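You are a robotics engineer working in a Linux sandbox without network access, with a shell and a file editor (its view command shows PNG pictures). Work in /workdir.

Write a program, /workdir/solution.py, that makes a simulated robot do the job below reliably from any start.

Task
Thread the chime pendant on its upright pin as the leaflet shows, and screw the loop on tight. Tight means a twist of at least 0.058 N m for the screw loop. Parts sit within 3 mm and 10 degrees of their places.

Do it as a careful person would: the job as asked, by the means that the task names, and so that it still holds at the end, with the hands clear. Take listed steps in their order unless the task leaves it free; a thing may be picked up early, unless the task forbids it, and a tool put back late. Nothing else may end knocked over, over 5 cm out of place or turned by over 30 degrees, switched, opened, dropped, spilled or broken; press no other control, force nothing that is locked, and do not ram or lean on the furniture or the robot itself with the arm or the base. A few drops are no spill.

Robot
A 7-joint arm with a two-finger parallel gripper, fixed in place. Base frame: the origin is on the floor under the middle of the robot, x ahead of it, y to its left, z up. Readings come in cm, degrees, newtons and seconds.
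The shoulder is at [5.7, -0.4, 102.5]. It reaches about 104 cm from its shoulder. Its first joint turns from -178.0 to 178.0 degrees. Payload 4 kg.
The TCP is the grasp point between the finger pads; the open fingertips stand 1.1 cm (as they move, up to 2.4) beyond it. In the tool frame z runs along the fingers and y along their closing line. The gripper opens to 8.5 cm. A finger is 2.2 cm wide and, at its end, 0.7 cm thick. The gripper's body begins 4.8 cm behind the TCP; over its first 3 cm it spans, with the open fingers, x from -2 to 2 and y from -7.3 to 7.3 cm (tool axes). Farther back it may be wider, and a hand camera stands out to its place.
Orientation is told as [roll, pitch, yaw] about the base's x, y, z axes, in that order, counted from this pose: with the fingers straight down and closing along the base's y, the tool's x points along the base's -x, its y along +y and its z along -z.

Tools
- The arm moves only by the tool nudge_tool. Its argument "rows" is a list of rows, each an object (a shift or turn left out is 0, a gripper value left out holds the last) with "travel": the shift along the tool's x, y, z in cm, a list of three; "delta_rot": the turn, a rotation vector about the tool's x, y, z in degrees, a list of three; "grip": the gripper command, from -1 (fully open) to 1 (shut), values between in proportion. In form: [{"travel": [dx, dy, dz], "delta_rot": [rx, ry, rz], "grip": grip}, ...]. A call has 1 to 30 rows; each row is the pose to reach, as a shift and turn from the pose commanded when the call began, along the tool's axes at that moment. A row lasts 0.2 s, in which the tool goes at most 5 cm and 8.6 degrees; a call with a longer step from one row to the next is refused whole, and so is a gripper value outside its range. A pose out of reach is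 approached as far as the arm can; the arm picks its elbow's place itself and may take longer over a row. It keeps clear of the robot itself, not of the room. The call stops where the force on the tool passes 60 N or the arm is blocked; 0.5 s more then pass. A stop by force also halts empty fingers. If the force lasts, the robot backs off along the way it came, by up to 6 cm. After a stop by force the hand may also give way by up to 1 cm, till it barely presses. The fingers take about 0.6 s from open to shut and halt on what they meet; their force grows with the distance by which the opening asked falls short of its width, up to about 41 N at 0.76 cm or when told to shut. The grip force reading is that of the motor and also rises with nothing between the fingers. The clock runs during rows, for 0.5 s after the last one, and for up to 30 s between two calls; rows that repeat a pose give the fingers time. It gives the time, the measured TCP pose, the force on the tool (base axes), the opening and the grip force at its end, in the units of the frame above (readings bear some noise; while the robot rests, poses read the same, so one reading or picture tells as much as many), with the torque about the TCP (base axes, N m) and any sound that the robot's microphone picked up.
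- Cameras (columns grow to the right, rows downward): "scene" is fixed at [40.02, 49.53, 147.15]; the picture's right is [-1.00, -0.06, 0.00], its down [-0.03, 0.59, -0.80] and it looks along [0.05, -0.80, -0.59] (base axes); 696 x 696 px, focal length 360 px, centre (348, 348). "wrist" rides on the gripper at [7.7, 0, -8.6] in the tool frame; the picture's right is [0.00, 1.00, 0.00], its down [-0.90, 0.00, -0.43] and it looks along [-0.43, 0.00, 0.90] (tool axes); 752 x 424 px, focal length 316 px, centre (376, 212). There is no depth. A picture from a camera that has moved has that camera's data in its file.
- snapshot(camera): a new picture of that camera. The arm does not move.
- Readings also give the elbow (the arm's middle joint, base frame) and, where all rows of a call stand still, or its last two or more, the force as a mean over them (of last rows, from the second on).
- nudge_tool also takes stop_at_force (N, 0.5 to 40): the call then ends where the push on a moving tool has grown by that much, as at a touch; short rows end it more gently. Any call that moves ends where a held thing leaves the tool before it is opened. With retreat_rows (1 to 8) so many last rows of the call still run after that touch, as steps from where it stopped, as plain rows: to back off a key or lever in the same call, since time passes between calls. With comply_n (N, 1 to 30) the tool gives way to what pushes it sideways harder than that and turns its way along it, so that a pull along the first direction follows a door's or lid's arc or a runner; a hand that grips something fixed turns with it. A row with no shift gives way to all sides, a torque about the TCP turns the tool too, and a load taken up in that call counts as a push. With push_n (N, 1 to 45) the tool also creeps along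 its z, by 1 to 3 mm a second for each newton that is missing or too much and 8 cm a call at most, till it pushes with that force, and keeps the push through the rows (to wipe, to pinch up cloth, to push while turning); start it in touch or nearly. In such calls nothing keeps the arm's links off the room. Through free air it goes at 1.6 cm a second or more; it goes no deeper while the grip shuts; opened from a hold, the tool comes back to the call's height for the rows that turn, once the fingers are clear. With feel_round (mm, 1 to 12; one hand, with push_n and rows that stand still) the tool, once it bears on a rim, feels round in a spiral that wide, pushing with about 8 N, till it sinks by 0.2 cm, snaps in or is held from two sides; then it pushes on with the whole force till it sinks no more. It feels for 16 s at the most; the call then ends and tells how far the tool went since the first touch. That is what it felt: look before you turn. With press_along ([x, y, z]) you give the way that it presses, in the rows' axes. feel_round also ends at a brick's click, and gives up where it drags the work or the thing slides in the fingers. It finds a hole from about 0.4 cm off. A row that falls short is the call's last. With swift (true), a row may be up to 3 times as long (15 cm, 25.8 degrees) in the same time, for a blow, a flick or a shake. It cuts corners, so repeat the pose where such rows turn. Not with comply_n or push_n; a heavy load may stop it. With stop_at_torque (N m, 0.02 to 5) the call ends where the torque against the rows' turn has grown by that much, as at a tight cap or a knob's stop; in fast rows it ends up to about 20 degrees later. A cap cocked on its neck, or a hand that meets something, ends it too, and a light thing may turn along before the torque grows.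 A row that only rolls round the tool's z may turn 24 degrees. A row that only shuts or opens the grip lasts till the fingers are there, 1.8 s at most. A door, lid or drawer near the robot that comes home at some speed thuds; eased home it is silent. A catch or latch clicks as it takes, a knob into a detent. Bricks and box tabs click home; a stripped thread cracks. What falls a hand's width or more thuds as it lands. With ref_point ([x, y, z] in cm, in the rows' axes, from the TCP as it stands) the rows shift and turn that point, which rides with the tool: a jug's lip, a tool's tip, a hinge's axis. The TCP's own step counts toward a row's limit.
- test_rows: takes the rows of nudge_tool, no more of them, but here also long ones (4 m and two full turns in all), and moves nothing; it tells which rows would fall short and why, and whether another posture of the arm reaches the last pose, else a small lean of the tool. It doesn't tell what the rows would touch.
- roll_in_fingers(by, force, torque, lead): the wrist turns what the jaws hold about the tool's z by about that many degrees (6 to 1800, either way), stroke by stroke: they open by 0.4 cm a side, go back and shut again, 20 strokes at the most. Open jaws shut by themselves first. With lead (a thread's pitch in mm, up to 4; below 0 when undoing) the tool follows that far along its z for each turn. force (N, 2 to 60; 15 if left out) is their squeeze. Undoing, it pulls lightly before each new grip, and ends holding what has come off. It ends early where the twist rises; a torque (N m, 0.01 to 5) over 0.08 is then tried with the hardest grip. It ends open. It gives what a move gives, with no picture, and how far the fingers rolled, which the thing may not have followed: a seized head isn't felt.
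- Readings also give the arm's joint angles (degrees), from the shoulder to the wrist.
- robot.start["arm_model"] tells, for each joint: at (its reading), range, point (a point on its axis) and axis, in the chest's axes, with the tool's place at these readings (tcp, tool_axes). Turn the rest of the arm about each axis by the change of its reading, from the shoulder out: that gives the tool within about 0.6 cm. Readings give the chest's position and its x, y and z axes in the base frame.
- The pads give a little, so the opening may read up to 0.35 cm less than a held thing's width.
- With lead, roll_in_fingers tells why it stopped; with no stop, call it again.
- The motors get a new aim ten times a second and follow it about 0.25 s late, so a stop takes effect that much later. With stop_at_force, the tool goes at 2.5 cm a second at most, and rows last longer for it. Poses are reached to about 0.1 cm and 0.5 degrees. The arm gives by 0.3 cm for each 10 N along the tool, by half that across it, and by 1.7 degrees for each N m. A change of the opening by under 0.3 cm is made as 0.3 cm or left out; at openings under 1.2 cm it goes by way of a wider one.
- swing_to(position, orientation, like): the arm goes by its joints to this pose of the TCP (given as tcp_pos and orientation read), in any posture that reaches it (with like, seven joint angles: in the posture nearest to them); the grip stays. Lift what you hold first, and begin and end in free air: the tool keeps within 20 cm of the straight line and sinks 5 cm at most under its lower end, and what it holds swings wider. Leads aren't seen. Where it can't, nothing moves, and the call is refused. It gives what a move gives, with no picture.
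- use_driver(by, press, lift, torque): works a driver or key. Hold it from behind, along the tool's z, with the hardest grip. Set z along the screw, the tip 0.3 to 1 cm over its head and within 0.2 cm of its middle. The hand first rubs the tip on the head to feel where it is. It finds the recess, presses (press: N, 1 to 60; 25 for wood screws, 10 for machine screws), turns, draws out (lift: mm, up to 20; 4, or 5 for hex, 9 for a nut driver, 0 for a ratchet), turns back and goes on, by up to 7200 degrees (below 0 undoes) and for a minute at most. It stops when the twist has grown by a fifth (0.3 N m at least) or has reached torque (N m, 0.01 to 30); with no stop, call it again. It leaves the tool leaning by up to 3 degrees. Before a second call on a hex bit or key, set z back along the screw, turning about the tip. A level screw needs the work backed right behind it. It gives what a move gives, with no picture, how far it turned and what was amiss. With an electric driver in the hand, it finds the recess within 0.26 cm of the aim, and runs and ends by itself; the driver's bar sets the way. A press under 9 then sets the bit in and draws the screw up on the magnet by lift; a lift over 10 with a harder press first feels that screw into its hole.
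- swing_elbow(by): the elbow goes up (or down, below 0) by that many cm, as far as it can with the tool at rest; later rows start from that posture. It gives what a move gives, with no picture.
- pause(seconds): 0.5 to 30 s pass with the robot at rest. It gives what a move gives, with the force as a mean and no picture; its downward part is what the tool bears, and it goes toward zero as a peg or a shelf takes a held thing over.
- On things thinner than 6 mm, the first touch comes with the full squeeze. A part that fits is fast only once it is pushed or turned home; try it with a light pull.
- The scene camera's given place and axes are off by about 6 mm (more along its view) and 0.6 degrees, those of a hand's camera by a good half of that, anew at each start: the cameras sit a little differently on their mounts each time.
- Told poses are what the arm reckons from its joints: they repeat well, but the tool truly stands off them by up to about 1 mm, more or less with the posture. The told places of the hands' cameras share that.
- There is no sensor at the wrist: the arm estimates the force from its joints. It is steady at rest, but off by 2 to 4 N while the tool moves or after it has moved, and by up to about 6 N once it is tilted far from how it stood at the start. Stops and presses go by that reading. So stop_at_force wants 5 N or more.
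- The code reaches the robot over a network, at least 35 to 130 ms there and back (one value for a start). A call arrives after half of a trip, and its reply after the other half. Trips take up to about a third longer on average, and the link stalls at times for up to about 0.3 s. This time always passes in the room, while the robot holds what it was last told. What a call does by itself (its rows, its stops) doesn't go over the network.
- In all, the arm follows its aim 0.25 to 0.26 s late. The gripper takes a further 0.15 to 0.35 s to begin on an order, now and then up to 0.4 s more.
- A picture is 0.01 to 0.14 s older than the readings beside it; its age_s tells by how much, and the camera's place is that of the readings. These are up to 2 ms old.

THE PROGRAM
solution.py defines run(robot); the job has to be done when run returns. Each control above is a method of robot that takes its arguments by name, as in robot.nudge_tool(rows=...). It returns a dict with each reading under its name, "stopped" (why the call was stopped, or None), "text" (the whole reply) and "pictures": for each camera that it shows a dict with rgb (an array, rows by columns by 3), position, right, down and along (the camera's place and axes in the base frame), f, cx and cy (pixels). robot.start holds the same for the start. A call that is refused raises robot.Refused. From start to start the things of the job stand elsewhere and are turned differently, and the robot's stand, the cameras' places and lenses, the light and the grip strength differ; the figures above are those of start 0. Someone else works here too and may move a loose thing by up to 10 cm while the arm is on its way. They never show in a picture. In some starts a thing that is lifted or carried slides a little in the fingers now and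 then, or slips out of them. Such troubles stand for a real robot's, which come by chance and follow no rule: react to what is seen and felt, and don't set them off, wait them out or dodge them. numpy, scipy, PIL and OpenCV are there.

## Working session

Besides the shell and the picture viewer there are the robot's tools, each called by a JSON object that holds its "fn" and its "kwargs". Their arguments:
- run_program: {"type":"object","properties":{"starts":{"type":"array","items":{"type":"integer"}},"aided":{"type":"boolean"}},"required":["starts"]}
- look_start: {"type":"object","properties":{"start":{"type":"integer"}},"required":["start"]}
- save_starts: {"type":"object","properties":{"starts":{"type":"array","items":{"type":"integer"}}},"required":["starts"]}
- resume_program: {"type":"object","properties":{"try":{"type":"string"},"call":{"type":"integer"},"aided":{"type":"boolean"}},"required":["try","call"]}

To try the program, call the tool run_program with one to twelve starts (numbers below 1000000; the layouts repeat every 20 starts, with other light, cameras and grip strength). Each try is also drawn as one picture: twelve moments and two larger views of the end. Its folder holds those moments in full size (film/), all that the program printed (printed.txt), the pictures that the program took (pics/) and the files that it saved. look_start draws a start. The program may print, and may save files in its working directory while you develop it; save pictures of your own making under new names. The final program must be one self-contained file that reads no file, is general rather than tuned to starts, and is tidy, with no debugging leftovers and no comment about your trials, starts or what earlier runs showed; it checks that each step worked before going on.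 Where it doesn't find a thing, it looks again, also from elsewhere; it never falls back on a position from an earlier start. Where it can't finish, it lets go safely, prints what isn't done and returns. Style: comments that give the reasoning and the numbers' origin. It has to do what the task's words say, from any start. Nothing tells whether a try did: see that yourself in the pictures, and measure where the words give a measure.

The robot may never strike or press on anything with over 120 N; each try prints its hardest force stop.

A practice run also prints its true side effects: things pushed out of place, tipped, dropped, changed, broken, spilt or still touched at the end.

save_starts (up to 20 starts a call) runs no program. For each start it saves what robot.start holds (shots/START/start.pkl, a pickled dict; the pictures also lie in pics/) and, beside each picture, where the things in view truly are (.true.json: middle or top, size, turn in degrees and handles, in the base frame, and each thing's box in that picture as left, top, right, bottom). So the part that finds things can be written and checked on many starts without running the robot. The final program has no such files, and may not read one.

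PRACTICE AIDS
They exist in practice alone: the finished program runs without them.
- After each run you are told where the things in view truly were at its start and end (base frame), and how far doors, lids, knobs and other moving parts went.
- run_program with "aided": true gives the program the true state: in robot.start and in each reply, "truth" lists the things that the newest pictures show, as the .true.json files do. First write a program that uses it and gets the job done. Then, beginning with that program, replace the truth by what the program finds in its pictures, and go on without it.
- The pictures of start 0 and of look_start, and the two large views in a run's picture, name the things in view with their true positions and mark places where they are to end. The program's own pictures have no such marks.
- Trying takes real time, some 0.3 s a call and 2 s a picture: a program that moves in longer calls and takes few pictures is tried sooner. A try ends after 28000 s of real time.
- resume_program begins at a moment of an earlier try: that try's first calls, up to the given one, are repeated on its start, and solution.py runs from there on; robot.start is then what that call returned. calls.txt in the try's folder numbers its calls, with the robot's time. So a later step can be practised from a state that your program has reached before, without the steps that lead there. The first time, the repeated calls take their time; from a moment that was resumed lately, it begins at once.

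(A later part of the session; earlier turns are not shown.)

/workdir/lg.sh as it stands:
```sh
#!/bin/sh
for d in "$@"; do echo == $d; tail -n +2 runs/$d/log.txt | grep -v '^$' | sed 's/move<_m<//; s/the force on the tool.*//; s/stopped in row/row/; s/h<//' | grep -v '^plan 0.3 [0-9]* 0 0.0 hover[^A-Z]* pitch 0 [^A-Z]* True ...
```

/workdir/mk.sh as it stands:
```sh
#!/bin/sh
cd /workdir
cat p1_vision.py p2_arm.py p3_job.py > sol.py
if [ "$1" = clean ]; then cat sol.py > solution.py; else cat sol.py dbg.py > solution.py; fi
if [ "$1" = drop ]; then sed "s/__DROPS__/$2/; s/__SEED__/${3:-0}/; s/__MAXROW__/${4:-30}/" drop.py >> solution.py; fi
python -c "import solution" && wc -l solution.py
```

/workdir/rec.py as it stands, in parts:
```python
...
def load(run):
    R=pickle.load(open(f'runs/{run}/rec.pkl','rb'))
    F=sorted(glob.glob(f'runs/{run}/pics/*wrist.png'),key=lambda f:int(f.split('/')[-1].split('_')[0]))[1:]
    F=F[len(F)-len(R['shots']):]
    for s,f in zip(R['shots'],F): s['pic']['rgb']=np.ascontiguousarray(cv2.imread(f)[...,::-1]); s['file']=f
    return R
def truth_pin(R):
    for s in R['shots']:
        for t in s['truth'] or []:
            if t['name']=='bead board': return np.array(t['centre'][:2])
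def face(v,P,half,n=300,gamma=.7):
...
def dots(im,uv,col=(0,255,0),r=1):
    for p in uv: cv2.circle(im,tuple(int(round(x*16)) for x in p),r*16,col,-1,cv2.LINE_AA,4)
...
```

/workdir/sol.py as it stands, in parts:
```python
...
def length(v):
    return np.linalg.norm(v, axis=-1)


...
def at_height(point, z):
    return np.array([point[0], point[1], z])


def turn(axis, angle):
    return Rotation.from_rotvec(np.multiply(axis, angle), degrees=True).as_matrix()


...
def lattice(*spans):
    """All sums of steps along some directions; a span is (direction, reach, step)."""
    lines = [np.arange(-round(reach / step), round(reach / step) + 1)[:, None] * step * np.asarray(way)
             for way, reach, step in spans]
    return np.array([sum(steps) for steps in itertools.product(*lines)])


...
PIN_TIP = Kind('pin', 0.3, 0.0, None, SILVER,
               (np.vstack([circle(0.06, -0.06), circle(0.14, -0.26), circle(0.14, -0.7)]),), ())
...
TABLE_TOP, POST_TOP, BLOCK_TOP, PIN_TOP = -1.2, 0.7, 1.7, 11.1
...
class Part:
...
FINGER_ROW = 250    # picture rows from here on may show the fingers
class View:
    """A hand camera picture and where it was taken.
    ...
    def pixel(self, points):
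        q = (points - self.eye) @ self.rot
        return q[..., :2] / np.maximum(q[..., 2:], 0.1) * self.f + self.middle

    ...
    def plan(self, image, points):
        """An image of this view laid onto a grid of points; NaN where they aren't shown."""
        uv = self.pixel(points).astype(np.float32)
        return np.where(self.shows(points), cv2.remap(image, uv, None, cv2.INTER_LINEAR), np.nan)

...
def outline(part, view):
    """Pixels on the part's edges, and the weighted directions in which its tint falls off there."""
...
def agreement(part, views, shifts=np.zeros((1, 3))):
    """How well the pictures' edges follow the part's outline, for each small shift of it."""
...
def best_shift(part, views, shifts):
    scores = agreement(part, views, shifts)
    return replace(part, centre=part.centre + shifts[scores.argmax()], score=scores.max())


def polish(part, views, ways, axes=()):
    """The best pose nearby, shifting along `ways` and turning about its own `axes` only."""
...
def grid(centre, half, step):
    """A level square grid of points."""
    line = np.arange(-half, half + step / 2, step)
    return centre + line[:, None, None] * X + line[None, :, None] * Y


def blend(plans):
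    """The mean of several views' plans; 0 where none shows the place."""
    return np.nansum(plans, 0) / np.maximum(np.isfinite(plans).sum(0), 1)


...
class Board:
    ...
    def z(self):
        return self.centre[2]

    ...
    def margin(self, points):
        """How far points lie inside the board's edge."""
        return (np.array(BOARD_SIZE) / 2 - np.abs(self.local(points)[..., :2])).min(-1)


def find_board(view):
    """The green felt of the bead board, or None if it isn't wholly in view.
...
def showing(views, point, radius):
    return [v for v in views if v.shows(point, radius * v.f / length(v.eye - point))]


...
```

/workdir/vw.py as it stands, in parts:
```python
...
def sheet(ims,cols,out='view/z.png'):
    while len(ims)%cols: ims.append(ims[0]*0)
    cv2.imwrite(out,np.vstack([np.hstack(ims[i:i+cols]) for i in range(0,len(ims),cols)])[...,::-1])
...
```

```bash
cd /workdir && sed -n '331,$p' p3_job.py
```

```text
        along = self.board.local(arm.position)[1] - self.board.local(self.pin.centre)[1]
        if abs(along) > 6:    # stay low as long as can be, so that a fall would be short and end on bare felt
            arm.travel(at_height(self.pin.centre + turn(Z, self.board.yaw) @ Y * np.sign(along) * 7, arm.aim[2]), step=2)
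        self.carry(stations[0], rot)
        views = [self.view()]
        for station in stations[1:]:
            arm.travel(station)
            views.append(self.view())
        self.check_grip(views[-1])
        tip = fit(self.pin, views, (X, Y, Z)[:len(views) + 1], 0.3)
        log('pitch', round(pitch), 'tip', (tip.centre - self.pin.centre), round(tip.score, 2), end=' ')
        if tip.score < CLEAR:
            tip = self.pin
        hole = in_camera.moved(views[-1].eye, views[-1].rot).point(kind.mouth)
        level = arm.position + tip.centre - hole
        if leaning(rot):
            arm.rise(level[2] + 1.5)
            arm.travel(level + 1.5 * Z)
        arm.settle(level + 0.3 * Z)
        if not arm.feel(at_height(arm.aim, level[2] - depth), step=0.15):
            raise Mishap('it met the tip of the pin')
        self.check_grip(self.view())
        return level + kind.mouth * Z

    def slide_down(self, level, foot, gap):
        """Takes the part down the pin till it is home, or as far as the hand can follow."""
        arm, lean = self.arm, abs(self.arm.aim_rot[2, 0])
        if leaning(arm.rot):    # the pads' edges stand out below the part, and the wrist hangs low
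            z = max(level[2] - PIN_TOP + foot + gap + lean, level[2] - 2.5)
        else:    # the pin's tip nears the palm
            z = max(level[2] - PIN_TOP + foot + gap, self.pin.centre[2] - PALM + 0.4)
        if not arm.feel(at_height(arm.aim, min(z, arm.aim[2])), step=0.5) and arm.position[2] > z + 0.6:
            raise Mishap('it does not slide down the pin')
        self.check_grip(self.view())    # one that has missed the pin is turned aside by it
        self.release()

    def screw(self, level, foot):
        """Runs the loop down its thread by its barrel, which slips in the fingers once it is snug."""
        arm = self.arm
        if leaning(arm.rot):    # it stays on the tip by itself while the hand comes round to above it
            self.release()
            level = self.pin.centre + (LOOP.toe + fingertip(LOOP.width)) * Z
            self.approach(level + 2 * Z, self.working(level, 0), LOOP.width + PLAY)
            self.view()
            arm.settle(level - 0.3 * Z)
        home = level[2] - PIN_TOP + foot
        for _ in range(6):    # it takes about six turns of 0.7 mm
            arm.note(self.robot.roll_in_fingers(by=720, force=15, torque=0.07, lead=0.7))
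            snug = 'rose' in arm.reply['text']
            log('\nroll', arm.position - at_height(level, home), arm.reply['orientation'], snug, arm.reply['t'], end=' ')
            arm.travel(at_height(level, max(arm.position[2], home)), self.working(level, 0), LOOP.width + 1)
            if snug:
                break
        self.release()
        return level

    def tighten(self, level, foot):
        """Turns the loop by its flat eye, as with a spanner, till the twist is measured to be enough."""
        arm, place = self.arm, self.on_pin(LOOP, foot).centre
        loop = examine(LOOP, [self.view(p) for p in self.tour(place, 17, AROUND_PIN)], place, False)
        log('\neye', loop and (loop.centre - place, loop.spin, loop.score))
        spin = loop.spin if loop else 0    # failing that, the jaws line the eye up as they shut
        position = at_height(level, self.board.z + foot + 1.1 + fingertip(0.3))    # the barrel ends at 0.8
        heading, twists = 120 + (spin - arm.azimuth(place) - 120) % 180, []
        self.approach(position + 2 * Z, arm.attitude(place, heading), LOOP.width + 1)
        arm.settle(position)
        for _ in range(14):
            if heading < 35:
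                heading += 180
                arm.travel(position, arm.attitude(place, heading))
            arm.grip(0)
            if arm.opening < 0.15:
                raise Mishap('the fingers closed on nothing')
            heading -= 15    # adds about 0.02 N m
            arm.move(position, rot=arm.attitude(place, heading))
            # The torque reading has an offset, so what counts is how it drops when the fingers let go.
            twist = arm.twist()
            arm.grip(LOOP.width + 1)
            twists.append(twist - arm.twist())
            log(f'twist {twists[-1]:.3f}', end='; ')
            if sum(twist > 1.35 * TIGHT for twist in twists) >= 2:    # one reading may be off by 0.03
                self.withdraw()
                return
        raise Failure('the loop did not come tight')

    def add(self, kind, foot, gap):
        """One step of the leaflet, begun anew after any mishap."""
        near = None
        for _ in range(10):
            same = [p for p in self.loose if p.kind is kind]
            if len(same) < sum(k is kind for k, _, _ in LEAFLET[self.done:]):
                part = self.search(kind, near)
            else:
                part = same[0]
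                self.loose.remove(part)
            try:
                self.pick(part)
                if kind is LOOP:
                    self.tighten(self.screw(self.thread(0.3), foot), foot)
                    return
                self.slide_down(self.thread(0.5), foot, gap)
                near = self.pin.centre
            except Mishap as mishap:
                print(f'Step {self.done + 1}, {kind.name}: {mishap}.')
                log(f'\nMISHAP {len(self.robot.calls)} {mishap}')
                near = self.recover()
            if apart(near, self.pin.centre) < 4 and kind is not LOOP and self.seated(kind, foot):
                return
        raise Failure(f'the {kind.name} could not be brought to its place')


def log(*a, **k):
    with open('log.txt', 'a') as f:
        print(*a, **k, file=f)


def run(robot):
    job = Job(robot)
    try:
        job.prepare()
        for step in LEAFLET:
            job.add(*step)
            job.done += 1
        print('The pendant is threaded and its loop is tight.')
    except (Failure, Mishap, robot.Refused) as failure:
        print(f'Stopped: {failure}. Not done:', ', '.join(kind.name for kind, _, _ in LEAFLET[job.done:]))
```

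```bash
cd /workdir && ls runs | tail -20; ./lg.sh 021_start17; cat runs/021_start15/log.txt; cat dbg.py drop.py; cat rec.py; cat tr.py
```

```text
015_start9
016_start3
016_start8
017_start1
017_start2
017_start4
017_start5
018_start12
018_start14
018_start5
018_start6
018_start7
018_start9
019_start0
020_start15
020_start16
020_start17
021_start15
021_start16
021_start17
== 021_start17
plan 0.3 20 0 0.0 hover rnelian bead [0.02 0.02] 1.73 grip [-0.05  0.    2.09] 1.18 1.27 18 
DROP carnelian bead at [ 0.   2.3 15.2]
MISHAP 37 it slipped out of the fingers
seat -1.48 0.37 False
seat -1.14 0.32 False
seat -0.98 0.4 False
seat -0.57 0.32 False
found carnelian bead [50.58 -0.74 91.67] 6 [-0.   -0.11  0.99] 1.7
plan 0.27 100 25 -0.75 hover rnelian bead [-0.03  0.01] 1.77 grip [-0.78  0.05  2.27] 1.19 1.27 17 
MISHAP 63 it has to be set down for a better grip
found carnelian bead [49.81  9.44 91.63] 4 [-0.02 -0.06  1.  ] 1.74
plan 0.3 19 0 0.0 hover luted spacer [0.01 0.03] 1.71 grip [-0.02 -0.03  2.14] 1.56 1.4 20   stop 121 travel<approach<carry<thread<add [50.55, -5.85, 106.45] [-0.7, -1.1, -1.0] 1.17 row 11: the held thing left the tool; the command
DROP fluted spacer at [ 0.1 -0.8 15.3]
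MISHAP 121 it slipped out of the fingers
seat -0.56 1.45 False
seat -0.85 1.43 False
seat -0.63 1.48 False
seat -0.57 1.43 False
found fluted spacer [45.01  2.95 91.66] 62 [-0.88  0.    0.47] 0.94
plan 0.3 20 0 0.0 hover luted spacer [-0.16 -0.05] 1.08 grip [ 0.06 -0.12  1.9 ] 0.33 0.88 44 
MISHAP 164 it has to be set down for a better grip
  short 165 [44.8  2.9 95. ] [44.8   2.87 94.12] [0.3, 0.6, 24.5] [9.4, 17.9, 7.0, 105.7, -2.6, 57.1, -156.9]
  short 166 [44.8  2.9 95. ] [45.    2.87 95.69] [-0.2, -0.2, 24.4] [9.8, 16.3, 7.2, 104.7, -2.2, 58.8, -157.3]
  stop 167 travel<lift<put_down<recover<add [44.88, 3.03, 95.16] [-0.9, 0.4, 0.4] 0.0 row 3: the held thing left the tool; the commande
found fluted spacer [49.08 13.93 92.24] 55 [-0.77 -0.28  0.57] 1.15
plan 0.3 20 0 0.0 hover luted spacer [0.13 0.06] 1.1 grip [ 0.11 -0.04  1.92] 0.89 1.56 22 
MISHAP 203 it has to be set down for a better grip
found fluted spacer [49.74  9.54 92.22] 65 [ 0.27 -0.87  0.42] 1.24
plan 0.3 90 0 0.0 hover luted spacer [-0.22  0.3 ] 1.11 
MISHAP 224 it is not where it was
found fluted spacer [49.7   9.52 92.21] 69 [-0.03 -0.93  0.36] 1.25
plan 0.3 70 0 0.0 hover luted spacer [0.03 0.13] 1.19 grip [-0.06  0.02  1.88] 1.04 1.51 23 slide -0.08 pitch 77 tip [-0.1   0.04  0.21] 0.83 slide -0.08   stop 259 feel<slide_down<add [50.06, -3.24, 102.79] [1.3, 0.8, 0.3] 1.51 row 2: 
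  stop 261 feel<slide_down<add [50.09, -3.14, 102.72] [1.5, 0.3, -0.4] 1.51 row 3: 
MISHAP 261 it does not slide down the pin
found fluted spacer [49.96  9.11 92.23] 62 [ 0.42 -0.77  0.47] 1.21
plan 0.3 107 0 0.0 hover luted spacer [-0.28  0.3 ] 1.1 
MISHAP 281 it is not where it was
found fluted spacer [49.94  9.09 92.3 ] 64 [ 0.38 -0.81  0.44] 1.2
plan 0.3 100 0 0.0 hover luted spacer [0.02 0.16] 1.12 grip [-0.01  0.04  1.89] 0.83 1.56 22 slide -0.04 pitch 67 tip [-0.1   0.03  0.19] 0.68   stop 313 feel<thread<add [50.35, -3.3, 103.24] [0.9, -1.3, 1.7] 1.56 row 6: 
  stop 315 feel<thread<add [50.35, -3.26, 103.22] [0.8, -0.5, 1.3] 1.56 row 6: 
MISHAP 315 it met the tip of the pin
found fluted spacer [49.77  9.41 92.25] 65 [ 0.25 -0.87  0.42] 1.22
plan 0.3 90 0 0.0 hover luted spacer [0.02 0.16] 1.16 grip [-0.01  0.02  1.89] 0.76 1.56 22 slide 0.00 pitch 71 tip [ 0.01  0.21 -0.41] 0.73   stop 352 feel<thread<add [50.32, -3.12, 103.07] [1.5, -1.3, 0.0] 1.56 row 4: 
  stop 354 feel<thread<add [50.19, -3.08, 103.1] [0.9, -1.4, 1.4] 1.56 row 5: 
MISHAP 354 it met the tip of the pin
found fluted spacer [49.81  9.36 92.3 ] 65 [ 0.26 -0.87  0.42] 1.19
plan 0.3 90 0 0.0 hover luted spacer [-0.01  0.13] 1.16 grip [-0.15  0.02  1.89] 0.71 1.56 24 slide -0.04 pitch 71 tip [-0.08  0.03  0.2 ] 0.69   stop 391 feel<thread<add [50.21, -3.28, 103.19] [-0.2, 0.7, -0.1] 1.56 row 6: 
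  stop 393 feel<thread<add [50.24, -3.29, 103.19] [-0.6, -0.1, -0.6] 1.56 row 6: 
MISHAP 393 it met the tip of the pin
found fluted spacer [49.69  9.34 92.27] 62 [ 0.4  -0.78  0.47] 1.23
plan 0.3 100 0 0.0 hover luted spacer [-0.23  0.36] 1.1 
MISHAP 413 it is not where it was


# ---- development recorder
import pickle as _pk, sys as _sys
_run = run
class _Rec:
    def __init__(s, r): s._r = r; s.start = r.start; s.Refused = r.Refused; s.shots = []; s.last = r.start; s.calls = []
    def __getattr__(s, n):
        f = getattr(s._r, n)
        def g(**k):
            r = f(**k); fr = _sys._getframe(1); st = []
            while fr and fr.f_code.co_name != 'run': st.append(fr.f_code.co_name); fr = fr.f_back
            where = '<'.join(x for x in st if not x.startswith('<'))
            if n == 'snapshot':
                s.shots.append(dict(name=where, step=getattr(JOB[0], 'done', None) if JOB else None, pic={a: b for a, b in r['pictures']['wrist'].items() if a != 'rgb'}, truth=r.get('truth'), last={a: b for a, b in s.last.items() if a not in ('pictures', 'truth')}, call=len(s.calls) + 1))
            else:
                s.last = r
                if r.get('stopped'): log('  stop', len(s.calls) + 1, where, r['tcp_pos'], r['force'], r['width'], r['stopped'][:60])
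            s.calls.append((n, where, k, {a: b for a, b in r.items() if a != 'pictures'}))
            return r
        return g
JOB = []
_init = Job.__init__
def _i(self, robot): JOB.append(self); _init(self, robot)
Job.__init__ = _i
_move = Arm.move
def _m(self, *p, **k):
    ok = _move(self, *p, **k)
    if not ok and not self.reply['stopped']: log('  short', len(self.robot.calls), np.round(p[-1], 1), self.position, self.reply['orientation'], self.reply['joint angles'])
    return ok
Arm.move = _m
def run(robot):
    np.set_printoptions(suppress=True, linewidth=200, precision=2)
    rec = _Rec(robot)
    try: _run(rec)
    finally:
        j = JOB[0]
        _pk.dump(dict(shots=rec.shots, calls=rec.calls, mount=getattr(j, 'mount', None), drift=getattr(j, 'drift', None), board=(lambda b: b and (b.centre, b.yaw, b.balance))(getattr(j, 'board', None))), open('rec.pkl', 'wb'))


# ---- deliberate drops for practice
DROPS = __DROPS__
_st = dict(rng=None, dropped=set(), count=None)
_ga = _Rec.__getattr__
def _g(s, n):
    g = _ga(s, n)
    if n != 'nudge_tool': return g
    def h(**k):
        j = JOB[0]; rows = k['rows']
        if j.held is None or j.done not in DROPS or j.done in _st['dropped'] or 'travel' not in rows[0] or 'stop_at_force' in k: return g(**k)
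        if _st['rng'] is None: _st['rng'] = np.random.default_rng(int(abs(j.mount).sum() * 1e6) + __SEED__)
        if _st['count'] is None: _st['count'] = int(_st['rng'].integers(0, __MAXROW__))
        if _st['count'] >= len(rows):
            _st['count'] -= len(rows); return g(**k)
        i = _st['count']; _st['count'] = None; _st['dropped'].add(j.done)
        rows[i] = dict(rows[i], grip=grip_command(j.held.kind.width + 0.5))
        r = dict(g(rows=rows[:i + 4])); r['stopped'] = 'the held thing left the tool'
        log('\nDROP', j.held.kind.name, 'at', np.round(np.array(r['tcp_pos']) - at_height(j.pin.centre, j.board.z), 1))
        j.held = None
        return r
    return h
_Rec.__getattr__ = _g
import pickle,glob,cv2,numpy as np
from vw import sheet
np.set_printoptions(suppress=True,linewidth=220,precision=2)
def load(run):
    R=pickle.load(open(f'runs/{run}/rec.pkl','rb'))
    F=sorted(glob.glob(f'runs/{run}/pics/*wrist.png'),key=lambda f:int(f.split('/')[-1].split('_')[0]))[1:]
    F=F[len(F)-len(R['shots']):]
    for s,f in zip(R['shots'],F): s['pic']['rgb']=np.ascontiguousarray(cv2.imread(f)[...,::-1]); s['file']=f
    return R
def truth_pin(R):
    for s in R['shots']:
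        for t in s['truth'] or []:
            if t['name']=='bead board': return np.array(t['centre'][:2])
def face(v,P,half,n=300,gamma=.7):
    d=(P-v.eye)/np.linalg.norm(P-v.eye); a=v.rot[:,0]-d*(d@v.rot[:,0]) if abs(d[2])>.985 else np.cross([0,0,1],d); a=-a/np.linalg.norm(a); b=np.cross(d,a)
    g=(np.arange(n)+.5)/n*2*half-half; Q=P+g[None,:,None]*a+g[:,None,None]*b
    uv=v.pixel(Q).astype(np.float32); im=cv2.remap(v.rgb,uv[...,0],uv[...,1],cv2.INTER_CUBIC)
    im=(255*np.clip(im/max(np.percentile(im,99.5),1),0,1)**gamma).astype(np.uint8)
    def to(px):
        X=v.ray(px); X=v.eye+X*(((P-v.eye)@d)/(X@d))[...,None]-P
        return (np.stack([X@a,X@b],-1)+half)/(2*half)*n-.5
    return np.ascontiguousarray(im),to
def dots(im,uv,col=(0,255,0),r=1):
    for p in uv: cv2.circle(im,tuple(int(round(x*16)) for x in p),r*16,col,-1,cv2.LINE_AA,4)
def label(im,t): cv2.putText(im,t,(3,13),0,.45,(255,255,0),1); return im
import pickle,sys,numpy as np
from sol import attitude
np.set_printoptions(suppress=True,linewidth=220,precision=2)
R=pickle.load(open(f'runs/{sys.argv[1]}/rec.pkl','rb')); name=sys.argv[2]; a,b=map(int,sys.argv[3:5])
last=None
for i,(n,where,k,r) in enumerate(R['calls'],1):
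    if n!='snapshot': last=r
    if not a<=i<=b: continue
    T=[t for t in r.get('truth') or [] if name in t['name']]
    p=np.array(last['tcp_pos']); Rm=attitude(*last['orientation'][::-1]); s=''
    if T:
        t=min(T,key=lambda t:np.linalg.norm(t['centre']-p)); s=f"{t['centre']} t{t['tilt']} y{t['yaw']} hand{(t['centre']-p)@Rm}"
    w=where.replace('move<_m<','').split('<')
    print(i,n[:4],'<'.join(w[:2]),*([round(r['t'],1),p,last['orientation'][2],'w',last['width'],round(last['grip_force']),last['force'][2],'STOP' if r['stopped'] else ''] if n!='snapshot' else []),s)cat: runs/021_start15/log.txt: No such file or directory
```

```bash
cd /workdir && head -1 runs/021_start17/log.txt; head -1 runs/021_start16/log.txt; ls runs/021_start15 runs/021_start15/pics | head -50; cat runs/021_start15/printed.txt; python - <<'E'
import pickle,numpy as np
R=pickle.load(open('runs/021_start17/rec.pkl','rb'))
for t in R['shots'][3]['truth']: print(t['name'],t['centre'],t.get('tilt'))
E
```

```text
board Board(centre=array([50.75, -5.41, 91.17]), yaw=-0.29665374755859375, balance=array([0.97, 0.97, 0.97])) pin [ 50.5   -5.02 102.27] 0.77 mount [ 0.09 -0.27  0.17  0.03  0.32 -0.13] [-0.01 -0.07  0.  ] 12
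board Board(centre=array([ 50.93, -10.35,  91.22]), yaw=0.12768855690956116, balance=array([0.96, 0.97, 0.97])) pin [ 50.51 -10.05 102.32] 0.59 mount [ 0.3  -0.45  0.01 -0.28 -0.03  0.14] [ 0.06 -0.04  0.  ] 12
runs/021_start15:
calls.txt
film
film.png
pics
printed.txt
rec.pkl
solution.py

runs/021_start15/pics:
000_scene.json
000_scene.png
000_wrist.json
000_wrist.png
005_wrist.json
005_wrist.png
007_wrist.json
007_wrist.png
010_wrist.json
010_wrist.png
012_wrist.json
012_wrist.png
014_wrist.json
014_wrist.png
017_wrist.json
017_wrist.png
019_wrist.json
019_wrist.png
021_wrist.json
021_wrist.png
024_wrist.json
024_wrist.png
026_wrist.json
026_wrist.png
028_wrist.json
028_wrist.png
031_wrist.json
031_wrist.png
033_wrist.json
033_wrist.png
035_wrist.json
035_wrist.png
038_wrist.json
038_wrist.png
040_wrist.json
040_wrist.png
042_wrist.json
042_wrist.png
045_wrist.json
045_wrist.png
Stopped: the pin was not found. Not done: carnelian bead, fluted spacer, pierced dome (cup), chime ball, gilt band, pierced dome (cap), fluted spacer, turquoise bead, lapis bead, fluted spacer, carnelian bead, screw loop
carnelian bead [45.0, 3.0, 92.3] 0
fluted spacer [45.0, -13.0, 92.1] 0
pierced dome [54.5, 5.0, 92.6] 180
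chime ball [45.0, 13.5, 92.6] 0
gilt band [54.5, 13.5, 92.3] 0
pierced dome [54.5, -15.0, 92.6] 0
fluted spacer [45.0, -18.2, 92.1] 0
turquoise bead [50.9, -23.5, 92.4] 0
lapis bead [45.0, 8.2, 92.3] 0
fluted spacer [45.0, -23.5, 92.1] 0
carnelian bead [56.7, -23.5, 92.3] 0
screw loop [44.3, -5.0, 93.0] 0
pendant pin [50.5, -5.0, 96.8] 0
bead board [50.5, -5.0, 91.4] 0
pendant leaflet [69.5, -4.2, 102.0] 0
binding wire spool [71.0, -27.5, 92.5] 0
```

```bash
cd /workdir && ./mk.sh && cat > u1.py <<'E'
import sys,time
from sol import *
from rec import *
R=load(sys.argv[1])
b=Board(*R['board']); print(b, R['mount'], R['drift'])
S=[s for s in R['shots'] if 'prepare' in s['name'] and 'seek' not in s['name']]
print(len(S), truth_pin(R))
for n in (10,20,30):
    views=[View(s['pic'],R['mount'],R['drift'],b.balance) for s in S[:n]]
    board=b
    points = grid(board.centre + BLOCK_TOP * Z, 26, 0.2)
    light = blend([v.plan(v.rgb.mean(2) / v.rgb[:FINGER_ROW].mean(), points) for v in views])
    light = np.where(board.margin(points) > 2, cv2.blur(np.where(light > 0, light, 1), (19, 19)), np.inf)
    guess = at_height(points.reshape(-1, 3)[light.argmin()], board.z + PIN_TOP)
    views = sorted(showing(views, guess, 0), key=lambda v: length(v.eye - guess))[:5]
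    shifts = lattice((X, 0.7, 0.1), (Y, 0.7, 0.1), (Z, 1.5, 0.1))
    tip = polish(best_shift(Part(PIN_TIP, guess, np.eye(3)), views, shifts), views, (X, Y, Z))
    print(guess,tip.centre,tip.score,[round(length(v.eye-guess),1) for v in views])
    t=np.r_[truth_pin(R),102.3]
    print([round(agreement(Part(PIN_TIP,t,np.eye(3)),[v])[0],2) for v in views])
ims=[]
for v in views:
    im,to=face(v,t,2); dots(im,to(outline(Part(PIN_TIP,t,np.eye(3)),v)[0])); ims.append(im)
sheet(ims)
E
python u1.py 021_start15; cat vw.py
```

```text
1181 solution.py
Board(centre=array([ 61.1 , -10.06,  87.09]), yaw=0.07640868425369263, balance=array([0.94, 0.99, 0.98])) [ 0.05 -0.06 -0.42  0.   -0.04  0.09] [-0.06 -0.03  0.  ]
30 [ 60.5 -10. ]
[61.1  -9.06 98.19] [61.58 -8.95 97.7 ] 0.3348263349823936 [np.float64(16.7), np.float64(19.7), np.float64(20.4), np.float64(21.1), np.float64(22.7)]
[np.float64(0.54), np.float64(0.94), np.float64(-0.93), np.float64(0.74), np.float64(0.0)]
[61.1  -9.06 98.19] [61.84 -9.69 99.03] 0.34931962168208397 [np.float64(13.6), np.float64(15.5), np.float64(16.6), np.float64(16.7), np.float64(17.4)]
[np.float64(0.0), np.float64(0.69), np.float64(-0.99), np.float64(0.54), np.float64(0.79)]
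[61.3  -9.06 98.19] [61.86 -9.69 99.01] 0.34824226173146466 [np.float64(13.7), np.float64(15.6), np.float64(16.8), np.float64(16.8), np.float64(17.2)]
[np.float64(0.0), np.float64(0.69), np.float64(0.54), np.float64(-0.99), np.float64(0.69)]
import pickle,cv2,numpy as np
def load(*runs):
    S=[]
    for r in runs: S+=pickle.load(open(f'runs/{r}/shots.pkl','rb'))
    return S
def sheet(ims,cols,out='view/z.png'):
    while len(ims)%cols: ims.append(ims[0]*0)
    cv2.imwrite(out,np.vstack([np.hstack(ims[i:i+cols]) for i in range(0,len(ims),cols)])[...,::-1])
def crop(rgb,cx,cy,rx,ry,z,name='',gamma=.75):
    im=cv2.copyMakeBorder(rgb,200,200,200,200,cv2.BORDER_CONSTANT); cx=int(cx)+200; cy=int(cy)+200
    c=cv2.resize(im[cy-ry:cy+ry,cx-rx:cx+rx],None,fx=z,fy=z,interpolation=cv2.INTER_CUBIC)
    c=np.ascontiguousarray((255*(c/255.)**gamma).astype(np.uint8)[::-1,::-1])
    cv2.putText(c,name,(3,14),0,.5,(255,255,0),1); return cTraceback (most recent call last):
  File "/workdir/u1.py", line 24, in <module>
    sheet(ims)
    ~~~~~^^^^^
TypeError: sheet() missing 1 required positional argument: 'cols'
```

```bash
cd /workdir && cat > u2.py <<'E'
import sys,time
from sol import *
from rec import *
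R=load(sys.argv[1])
S=[s for s in R['shots'] if 'seek' in s['name']]
print(len(S))
v=View(S[-1]['pic']); b=find_board(v); print(b)
im=S[-1]['pic']['rgb'].copy()
c=b.centre+np.array([[8.5,23,0],[8.5,-23,0],[-8.5,-23,0],[-8.5,23,0]])@turn(Z,-b.yaw)
cv2.polylines(im,[np.int32(v.pixel(c))],True,(255,0,0))
smooth = cv2.blur(v.rgb, (5, 5)) + 1
green = smooth[..., 1] / np.sqrt(smooth[..., 0] * smooth[..., 2])
g=np.uint8(np.clip((green-0.95)*1500,0,255))
cv2.imwrite('view/z.png',np.vstack([im[...,::-1],np.dstack([g]*3)]))
E
python u2.py 021_start15
```

```text
1
Board(centre=array([ 61.1 , -10.06,  90.22]), yaw=0.07640868425369263, balance=array([0.94, 0.99, 0.98]))
```

View /workdir/view/z.png

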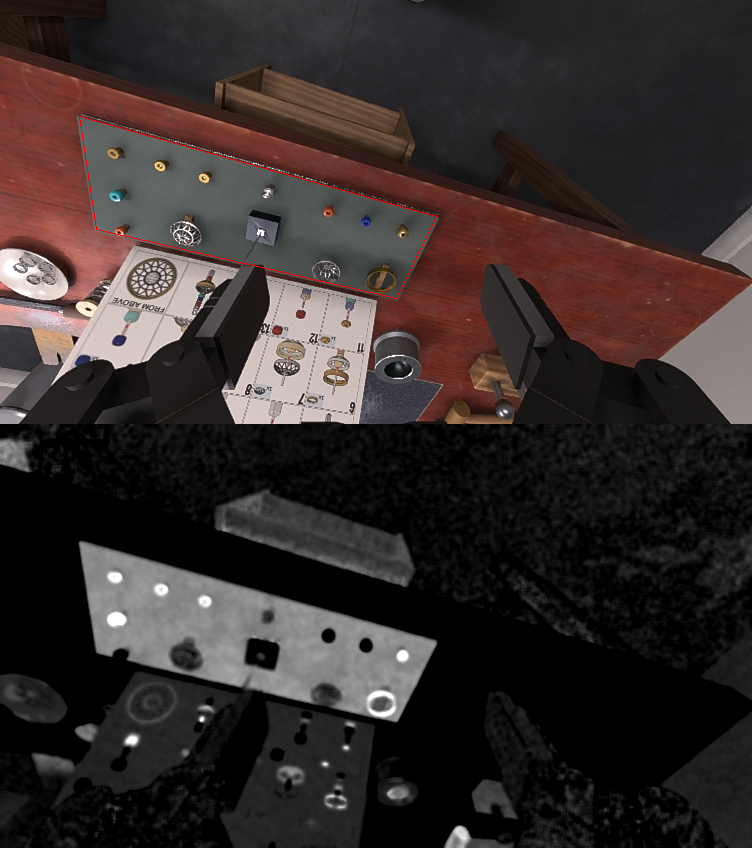

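```bash
cd /workdir && sed -i 's/^b=Board(\*R\[.board.\]);/b=Board(*R["board"]); b.centre[2]=90.22;/; s/sheet(ims)/sheet(ims,5)/; s/for n in (10,20,30)/for n in (10,)/' u1.py && python u1.py 021_start15
```

```text
Board(centre=array([ 61.1 , -10.06,  90.22]), yaw=0.07640868425369263, balance=array([0.94, 0.99, 0.98])) [ 0.05 -0.06 -0.42  0.   -0.04  0.09] [-0.06 -0.03  0.  ]
30 [ 60.5 -10. ]
[ 60.1  -10.26 101.32] [ 60.56 -10.07  99.66] 0.6929964433164197 [np.float64(13.7), np.float64(16.3), np.float64(17.5), np.float64(17.7), np.float64(21.9)]
[np.float64(0.54), np.float64(0.94), np.float64(-0.93), np.float64(0.74), np.float64(-1.02)]
```

View /workdir/view/z.png

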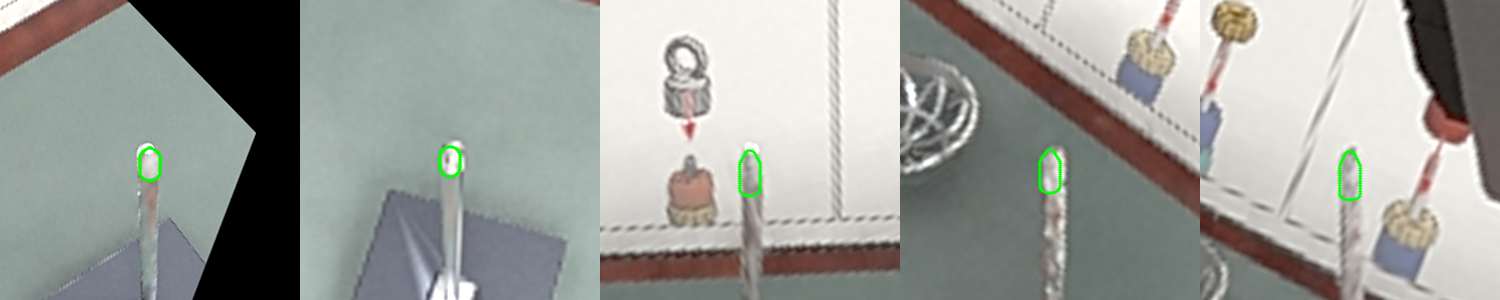

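```bash
cd /workdir && cat > u3.py <<'E'
import sys,time,glob,os
from sol import *
from rec import *
for d in sorted(glob.glob('runs/*/rec.pkl')):
    run=d.split('/')[1]
    try: R=load(run)
    except Exception as e: print(run,'x'); continue
    S=[s for s in R['shots'] if 'seek' in s['name']]
    if not S or R.get('mount') is None: continue
    b0=find_board(View(S[-1]['pic'])); b=find_board(View(S[-1]['pic'],R['mount'],R['drift']))
    tp=truth_pin(R)
    print(run,len(S),tp,b0.centre,b and b.centre, b and round(b.yaw,2))
E
python u3.py
```

```text
016_start3 1 [65.5  5. ] [65.16  6.23 90.85] [65.6   5.21 90.79] -0.02
016_start8 1 [50.5 -5. ] [51.29 -5.04 90.82] [50.73 -5.04 90.67] 0.01
017_start1 1 [55.5  0. ] [55.61  0.04 90.93] [55.67  0.04 90.76] -0.06
017_start2 1 [60.5  0. ] [60.59  0.34 91.13] [60.77 -0.1  90.75] -0.02
017_start4 1 [50.5  5. ] [50.26  4.76 91.13] [50.68  4.91 90.8 ] -0.07
017_start5 1 [55.5  5. ] [55.64  5.32 90.6 ] [55.82  4.95 90.62] 0.02
018_start12 1 [55.5 -5. ] [55.48 -5.1  90.63] [55.61 -5.08 90.82] -0.08
018_start14 1 [50.5 -5. ] [50.57 -5.1  90.74] [50.66 -4.92 90.75] 0.04
018_start5 1 [55.5  5. ] [55.64  5.32 90.6 ] [55.83  4.93 90.63] 0.01
018_start6 1 [55.5 -5. ] [55.69 -5.31 90.35] [55.68 -5.06 90.7 ] 0.0
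018_start7 1 [ 50.5 -10. ] [ 50.41 -10.08  90.97] [ 50.58 -10.1   90.82] -0.06
018_start9 1 [ 60.5 -10. ] [ 60.85 -10.8   91.33] [ 60.74 -10.27  90.69] -0.11
020_start15 1 [ 60.5 -10. ] [ 61.07 -10.06  90.21] [ 60.87 -10.1   90.55] -0.04
020_start16 1 [ 50.5 -10. ] [ 50.92 -10.35  90.99] [ 50.56 -10.08  90.77] -0.02
020_start17 1 [50.5 -5. ] [50.75 -5.41 91.09] [50.56 -5.03 90.77] -0.02
021_start15 1 [ 60.5 -10. ] [ 61.1  -10.06  90.22] [ 60.88 -10.11  90.55] -0.03
021_start16 1 [ 50.5 -10. ] [ 50.93 -10.35  90.98] [ 50.58 -10.07  90.77] -0.04
021_start17 1 [50.5 -5. ] [50.75 -5.41 91.09] [50.52 -5.05 90.77] -0.0
```

```bash
cd /workdir && cat > u4.py <<'E'
import sys,time
from sol import *
from rec import *
R=load('021_start17')
b=Board(*R['board'])
S=[s for s in R['shots'] if 'search' in s['name'] and 121<s['call']<165]
print([s['call'] for s in S])
ims=[]
for s in S[:4]:
    v=View(s['pic'],R['mount'],R['drift'],b.balance)
    im,to=face(v,np.array([50.3,-6.4,93.1]),4,n=350); ims.append(im)
for s in S[-4:]:
    v=View(s['pic'],R['mount'],R['drift'],b.balance)
    im,to=face(v,np.array([45,3,91.7]),3,n=350); ims.append(im)
sheet(ims,4)
for t in S[0]['truth']: print(t['name'],t['centre'],t.get('tilt'))
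E
python u4.py
```

```text
[131, 133, 135, 137, 139, 141, 143, 145, 148, 150, 152, 154]
carnelian bead [50.5, -5.0, 93.6] 0
fluted spacer [50.2, -6.4, 93.1] 180
pierced dome [54.5, 5.0, 92.6] 180
chime ball [45.0, 13.5, 92.6] 0
gilt band [54.5, 13.5, 92.3] 0
pierced dome [54.5, -15.0, 92.6] 0
fluted spacer [45.0, -18.2, 92.1] 0
turquoise bead [50.9, -23.5, 92.4] 0
lapis bead [45.0, 8.2, 92.3] 0
fluted spacer [45.0, -23.5, 92.1] 0
carnelian bead [56.7, -23.5, 92.3] 0
screw loop [44.3, -5.0, 93.0] 0
pendant pin [50.5, -5.0, 96.8] 0
bead board [50.5, -5.0, 91.4] 0
pendant leaflet [69.5, -4.2, 102.0] 0
binding wire spool [71.0, -27.5, 92.5] 0
```

View /workdir/view/z.png

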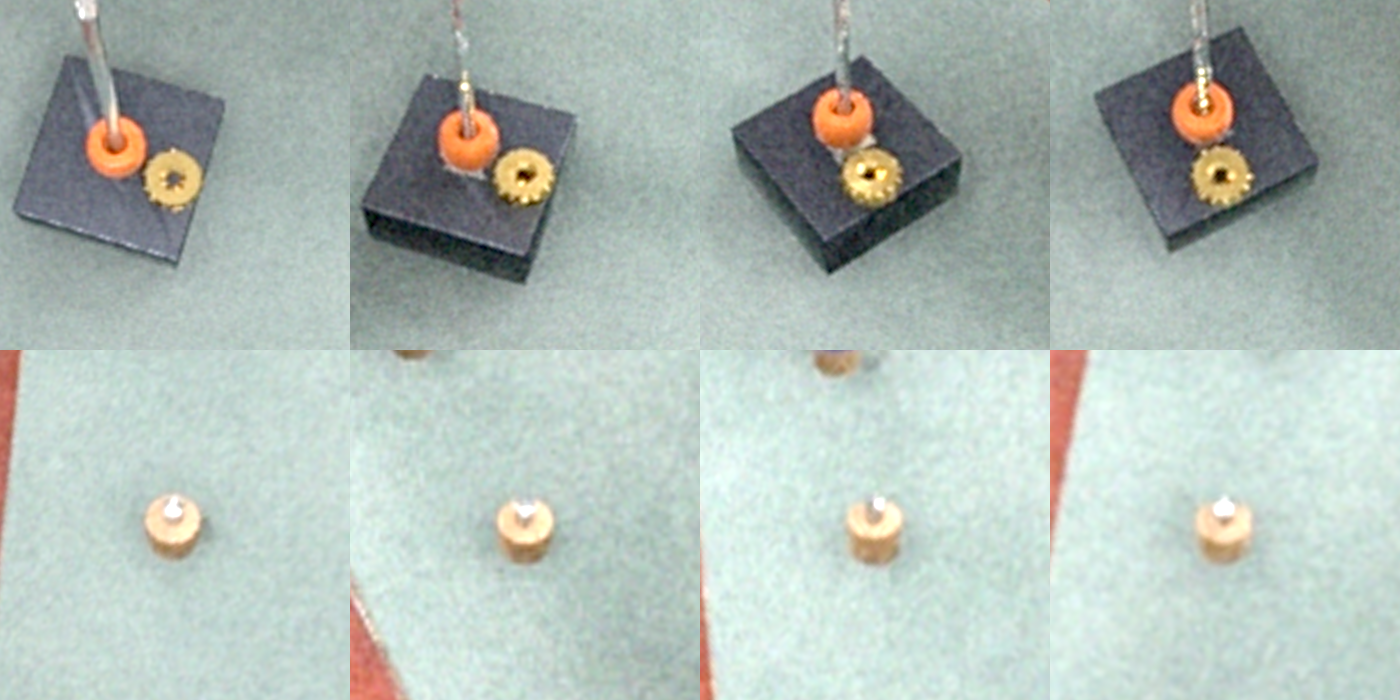

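```bash
cd /workdir && cat ed.py; grep -ho 'hover [a-z() ]* \[[^]]*\] [0-9.]* grip \[[^]]*\] [0-9.]* [0-9.]* [0-9]*' runs/0{17,18,19,20,21}*/log.txt | sed 's/hover //; s/\[[^]]*\]//g' | awk '{k=$1" "$2; if ($2 ~ /^[0-9]/) k=$1; print k, $(NF-1), $NF}' | sort | uniq -c | awk '{printf "%s; ", $0}' | tr -s ' '
```

```text
def sub(f,*pairs):
    s=open(f).read()
    for a,b in zip(pairs[::2],pairs[1::2]):
        assert s.count(a)==1,(s.count(a),a)
        s=s.replace(a,b)
    open(f,'w').write(s)
def between(f,a,b,new):
    s=open(f).read(); i=s.index(a); j=s.index(b,i); open(f,'w').write(s[:i]+new+s[j:])
 1 chime ball 1.52 19; 1 chime ball 1.53 18; 1 chime ball 1.55 18; 1 chime ball 1.55 20; 1 chime ball 1.56 18; 1 chime ball 1.56 19; 3 chime ball 1.56 20; 1 d dome 4.07 17; 4 d dome 4.07 18; 1 d dome 4.07 20; 1 d dome 4.08 17; 4 d dome 4.08 18; 3 d dome 4.08 19; 3 d dome 4.08 20; 1 d dome 4.09 18; 1 d dome 4.09 19; 1 gilt band 4.51 19; 1 gilt band 4.52 17; 2 gilt band 4.52 18; 3 gilt band 4.52 20; 2 gilt band 4.53 18; 1 gilt band 4.53 19; 1 lapis bead 1.27 18; 1 lapis bead 1.28 16; 2 lapis bead 1.28 19; 1 lapis bead 1.29 15; 1 lapis bead 1.29 16; 1 lapis bead 1.29 19; 1 lapis bead 1.29 20; 1 luted spacer 0.36 40; 1 luted spacer 0.51 37; 1 luted spacer 0.88 44; 1 luted spacer 1.35 16; 1 luted spacer 1.35 18; 2 luted spacer 1.37 20; 3 luted spacer 1.39 18; 1 luted spacer 1.4 16; 1 luted spacer 1.4 17; 1 luted spacer 1.4 18; 6 luted spacer 1.4 19; 2 luted spacer 1.4 20; 4 luted spacer 1.41 17; 1 luted spacer 1.41 18; 1 luted spacer 1.41 19; 6 luted spacer 1.41 20; 1 luted spacer 1.51 23; 3 luted spacer 1.56 22; 1 luted spacer 1.56 24; 1 rnelian bead 0.87 39; 1 rnelian bead 0.89 33; 3 rnelian bead 1.25 19; 1 rnelian bead 1.25 20; 4 rnelian bead 1.27 17; 4 rnelian bead 1.27 18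; 1 rnelian bead 1.27 21; 3 rnelian bead 1.28 17; 2 rnelian bead 1.28 18; 1 rnelian bead 1.28 20; 1 rnelian bead 1.29 15; 3 rnelian bead 1.29 16; 1 rnelian bead 1.29 18; 5 rnelian bead 1.29 19; 1 rquoise bead 1.44 19; 1 rquoise bead 1.47 18; 1 rquoise bead 1.47 19; 1 rquoise bead 1.48 17; 1 rquoise bead 1.48 18; 2 rquoise bead 1.48 20; 1 rquoise bead 1.49 19; 1 screw loop 1.28 18; 1 screw loop 1.28 20; 3 screw loop 1.29 14; 2 screw loop 1.32 17; 1 screw loop 1.33 18; grep: runs/017*/log.txt: No such file or directory
grep: runs/019*/log.txt: No such file or directory
```

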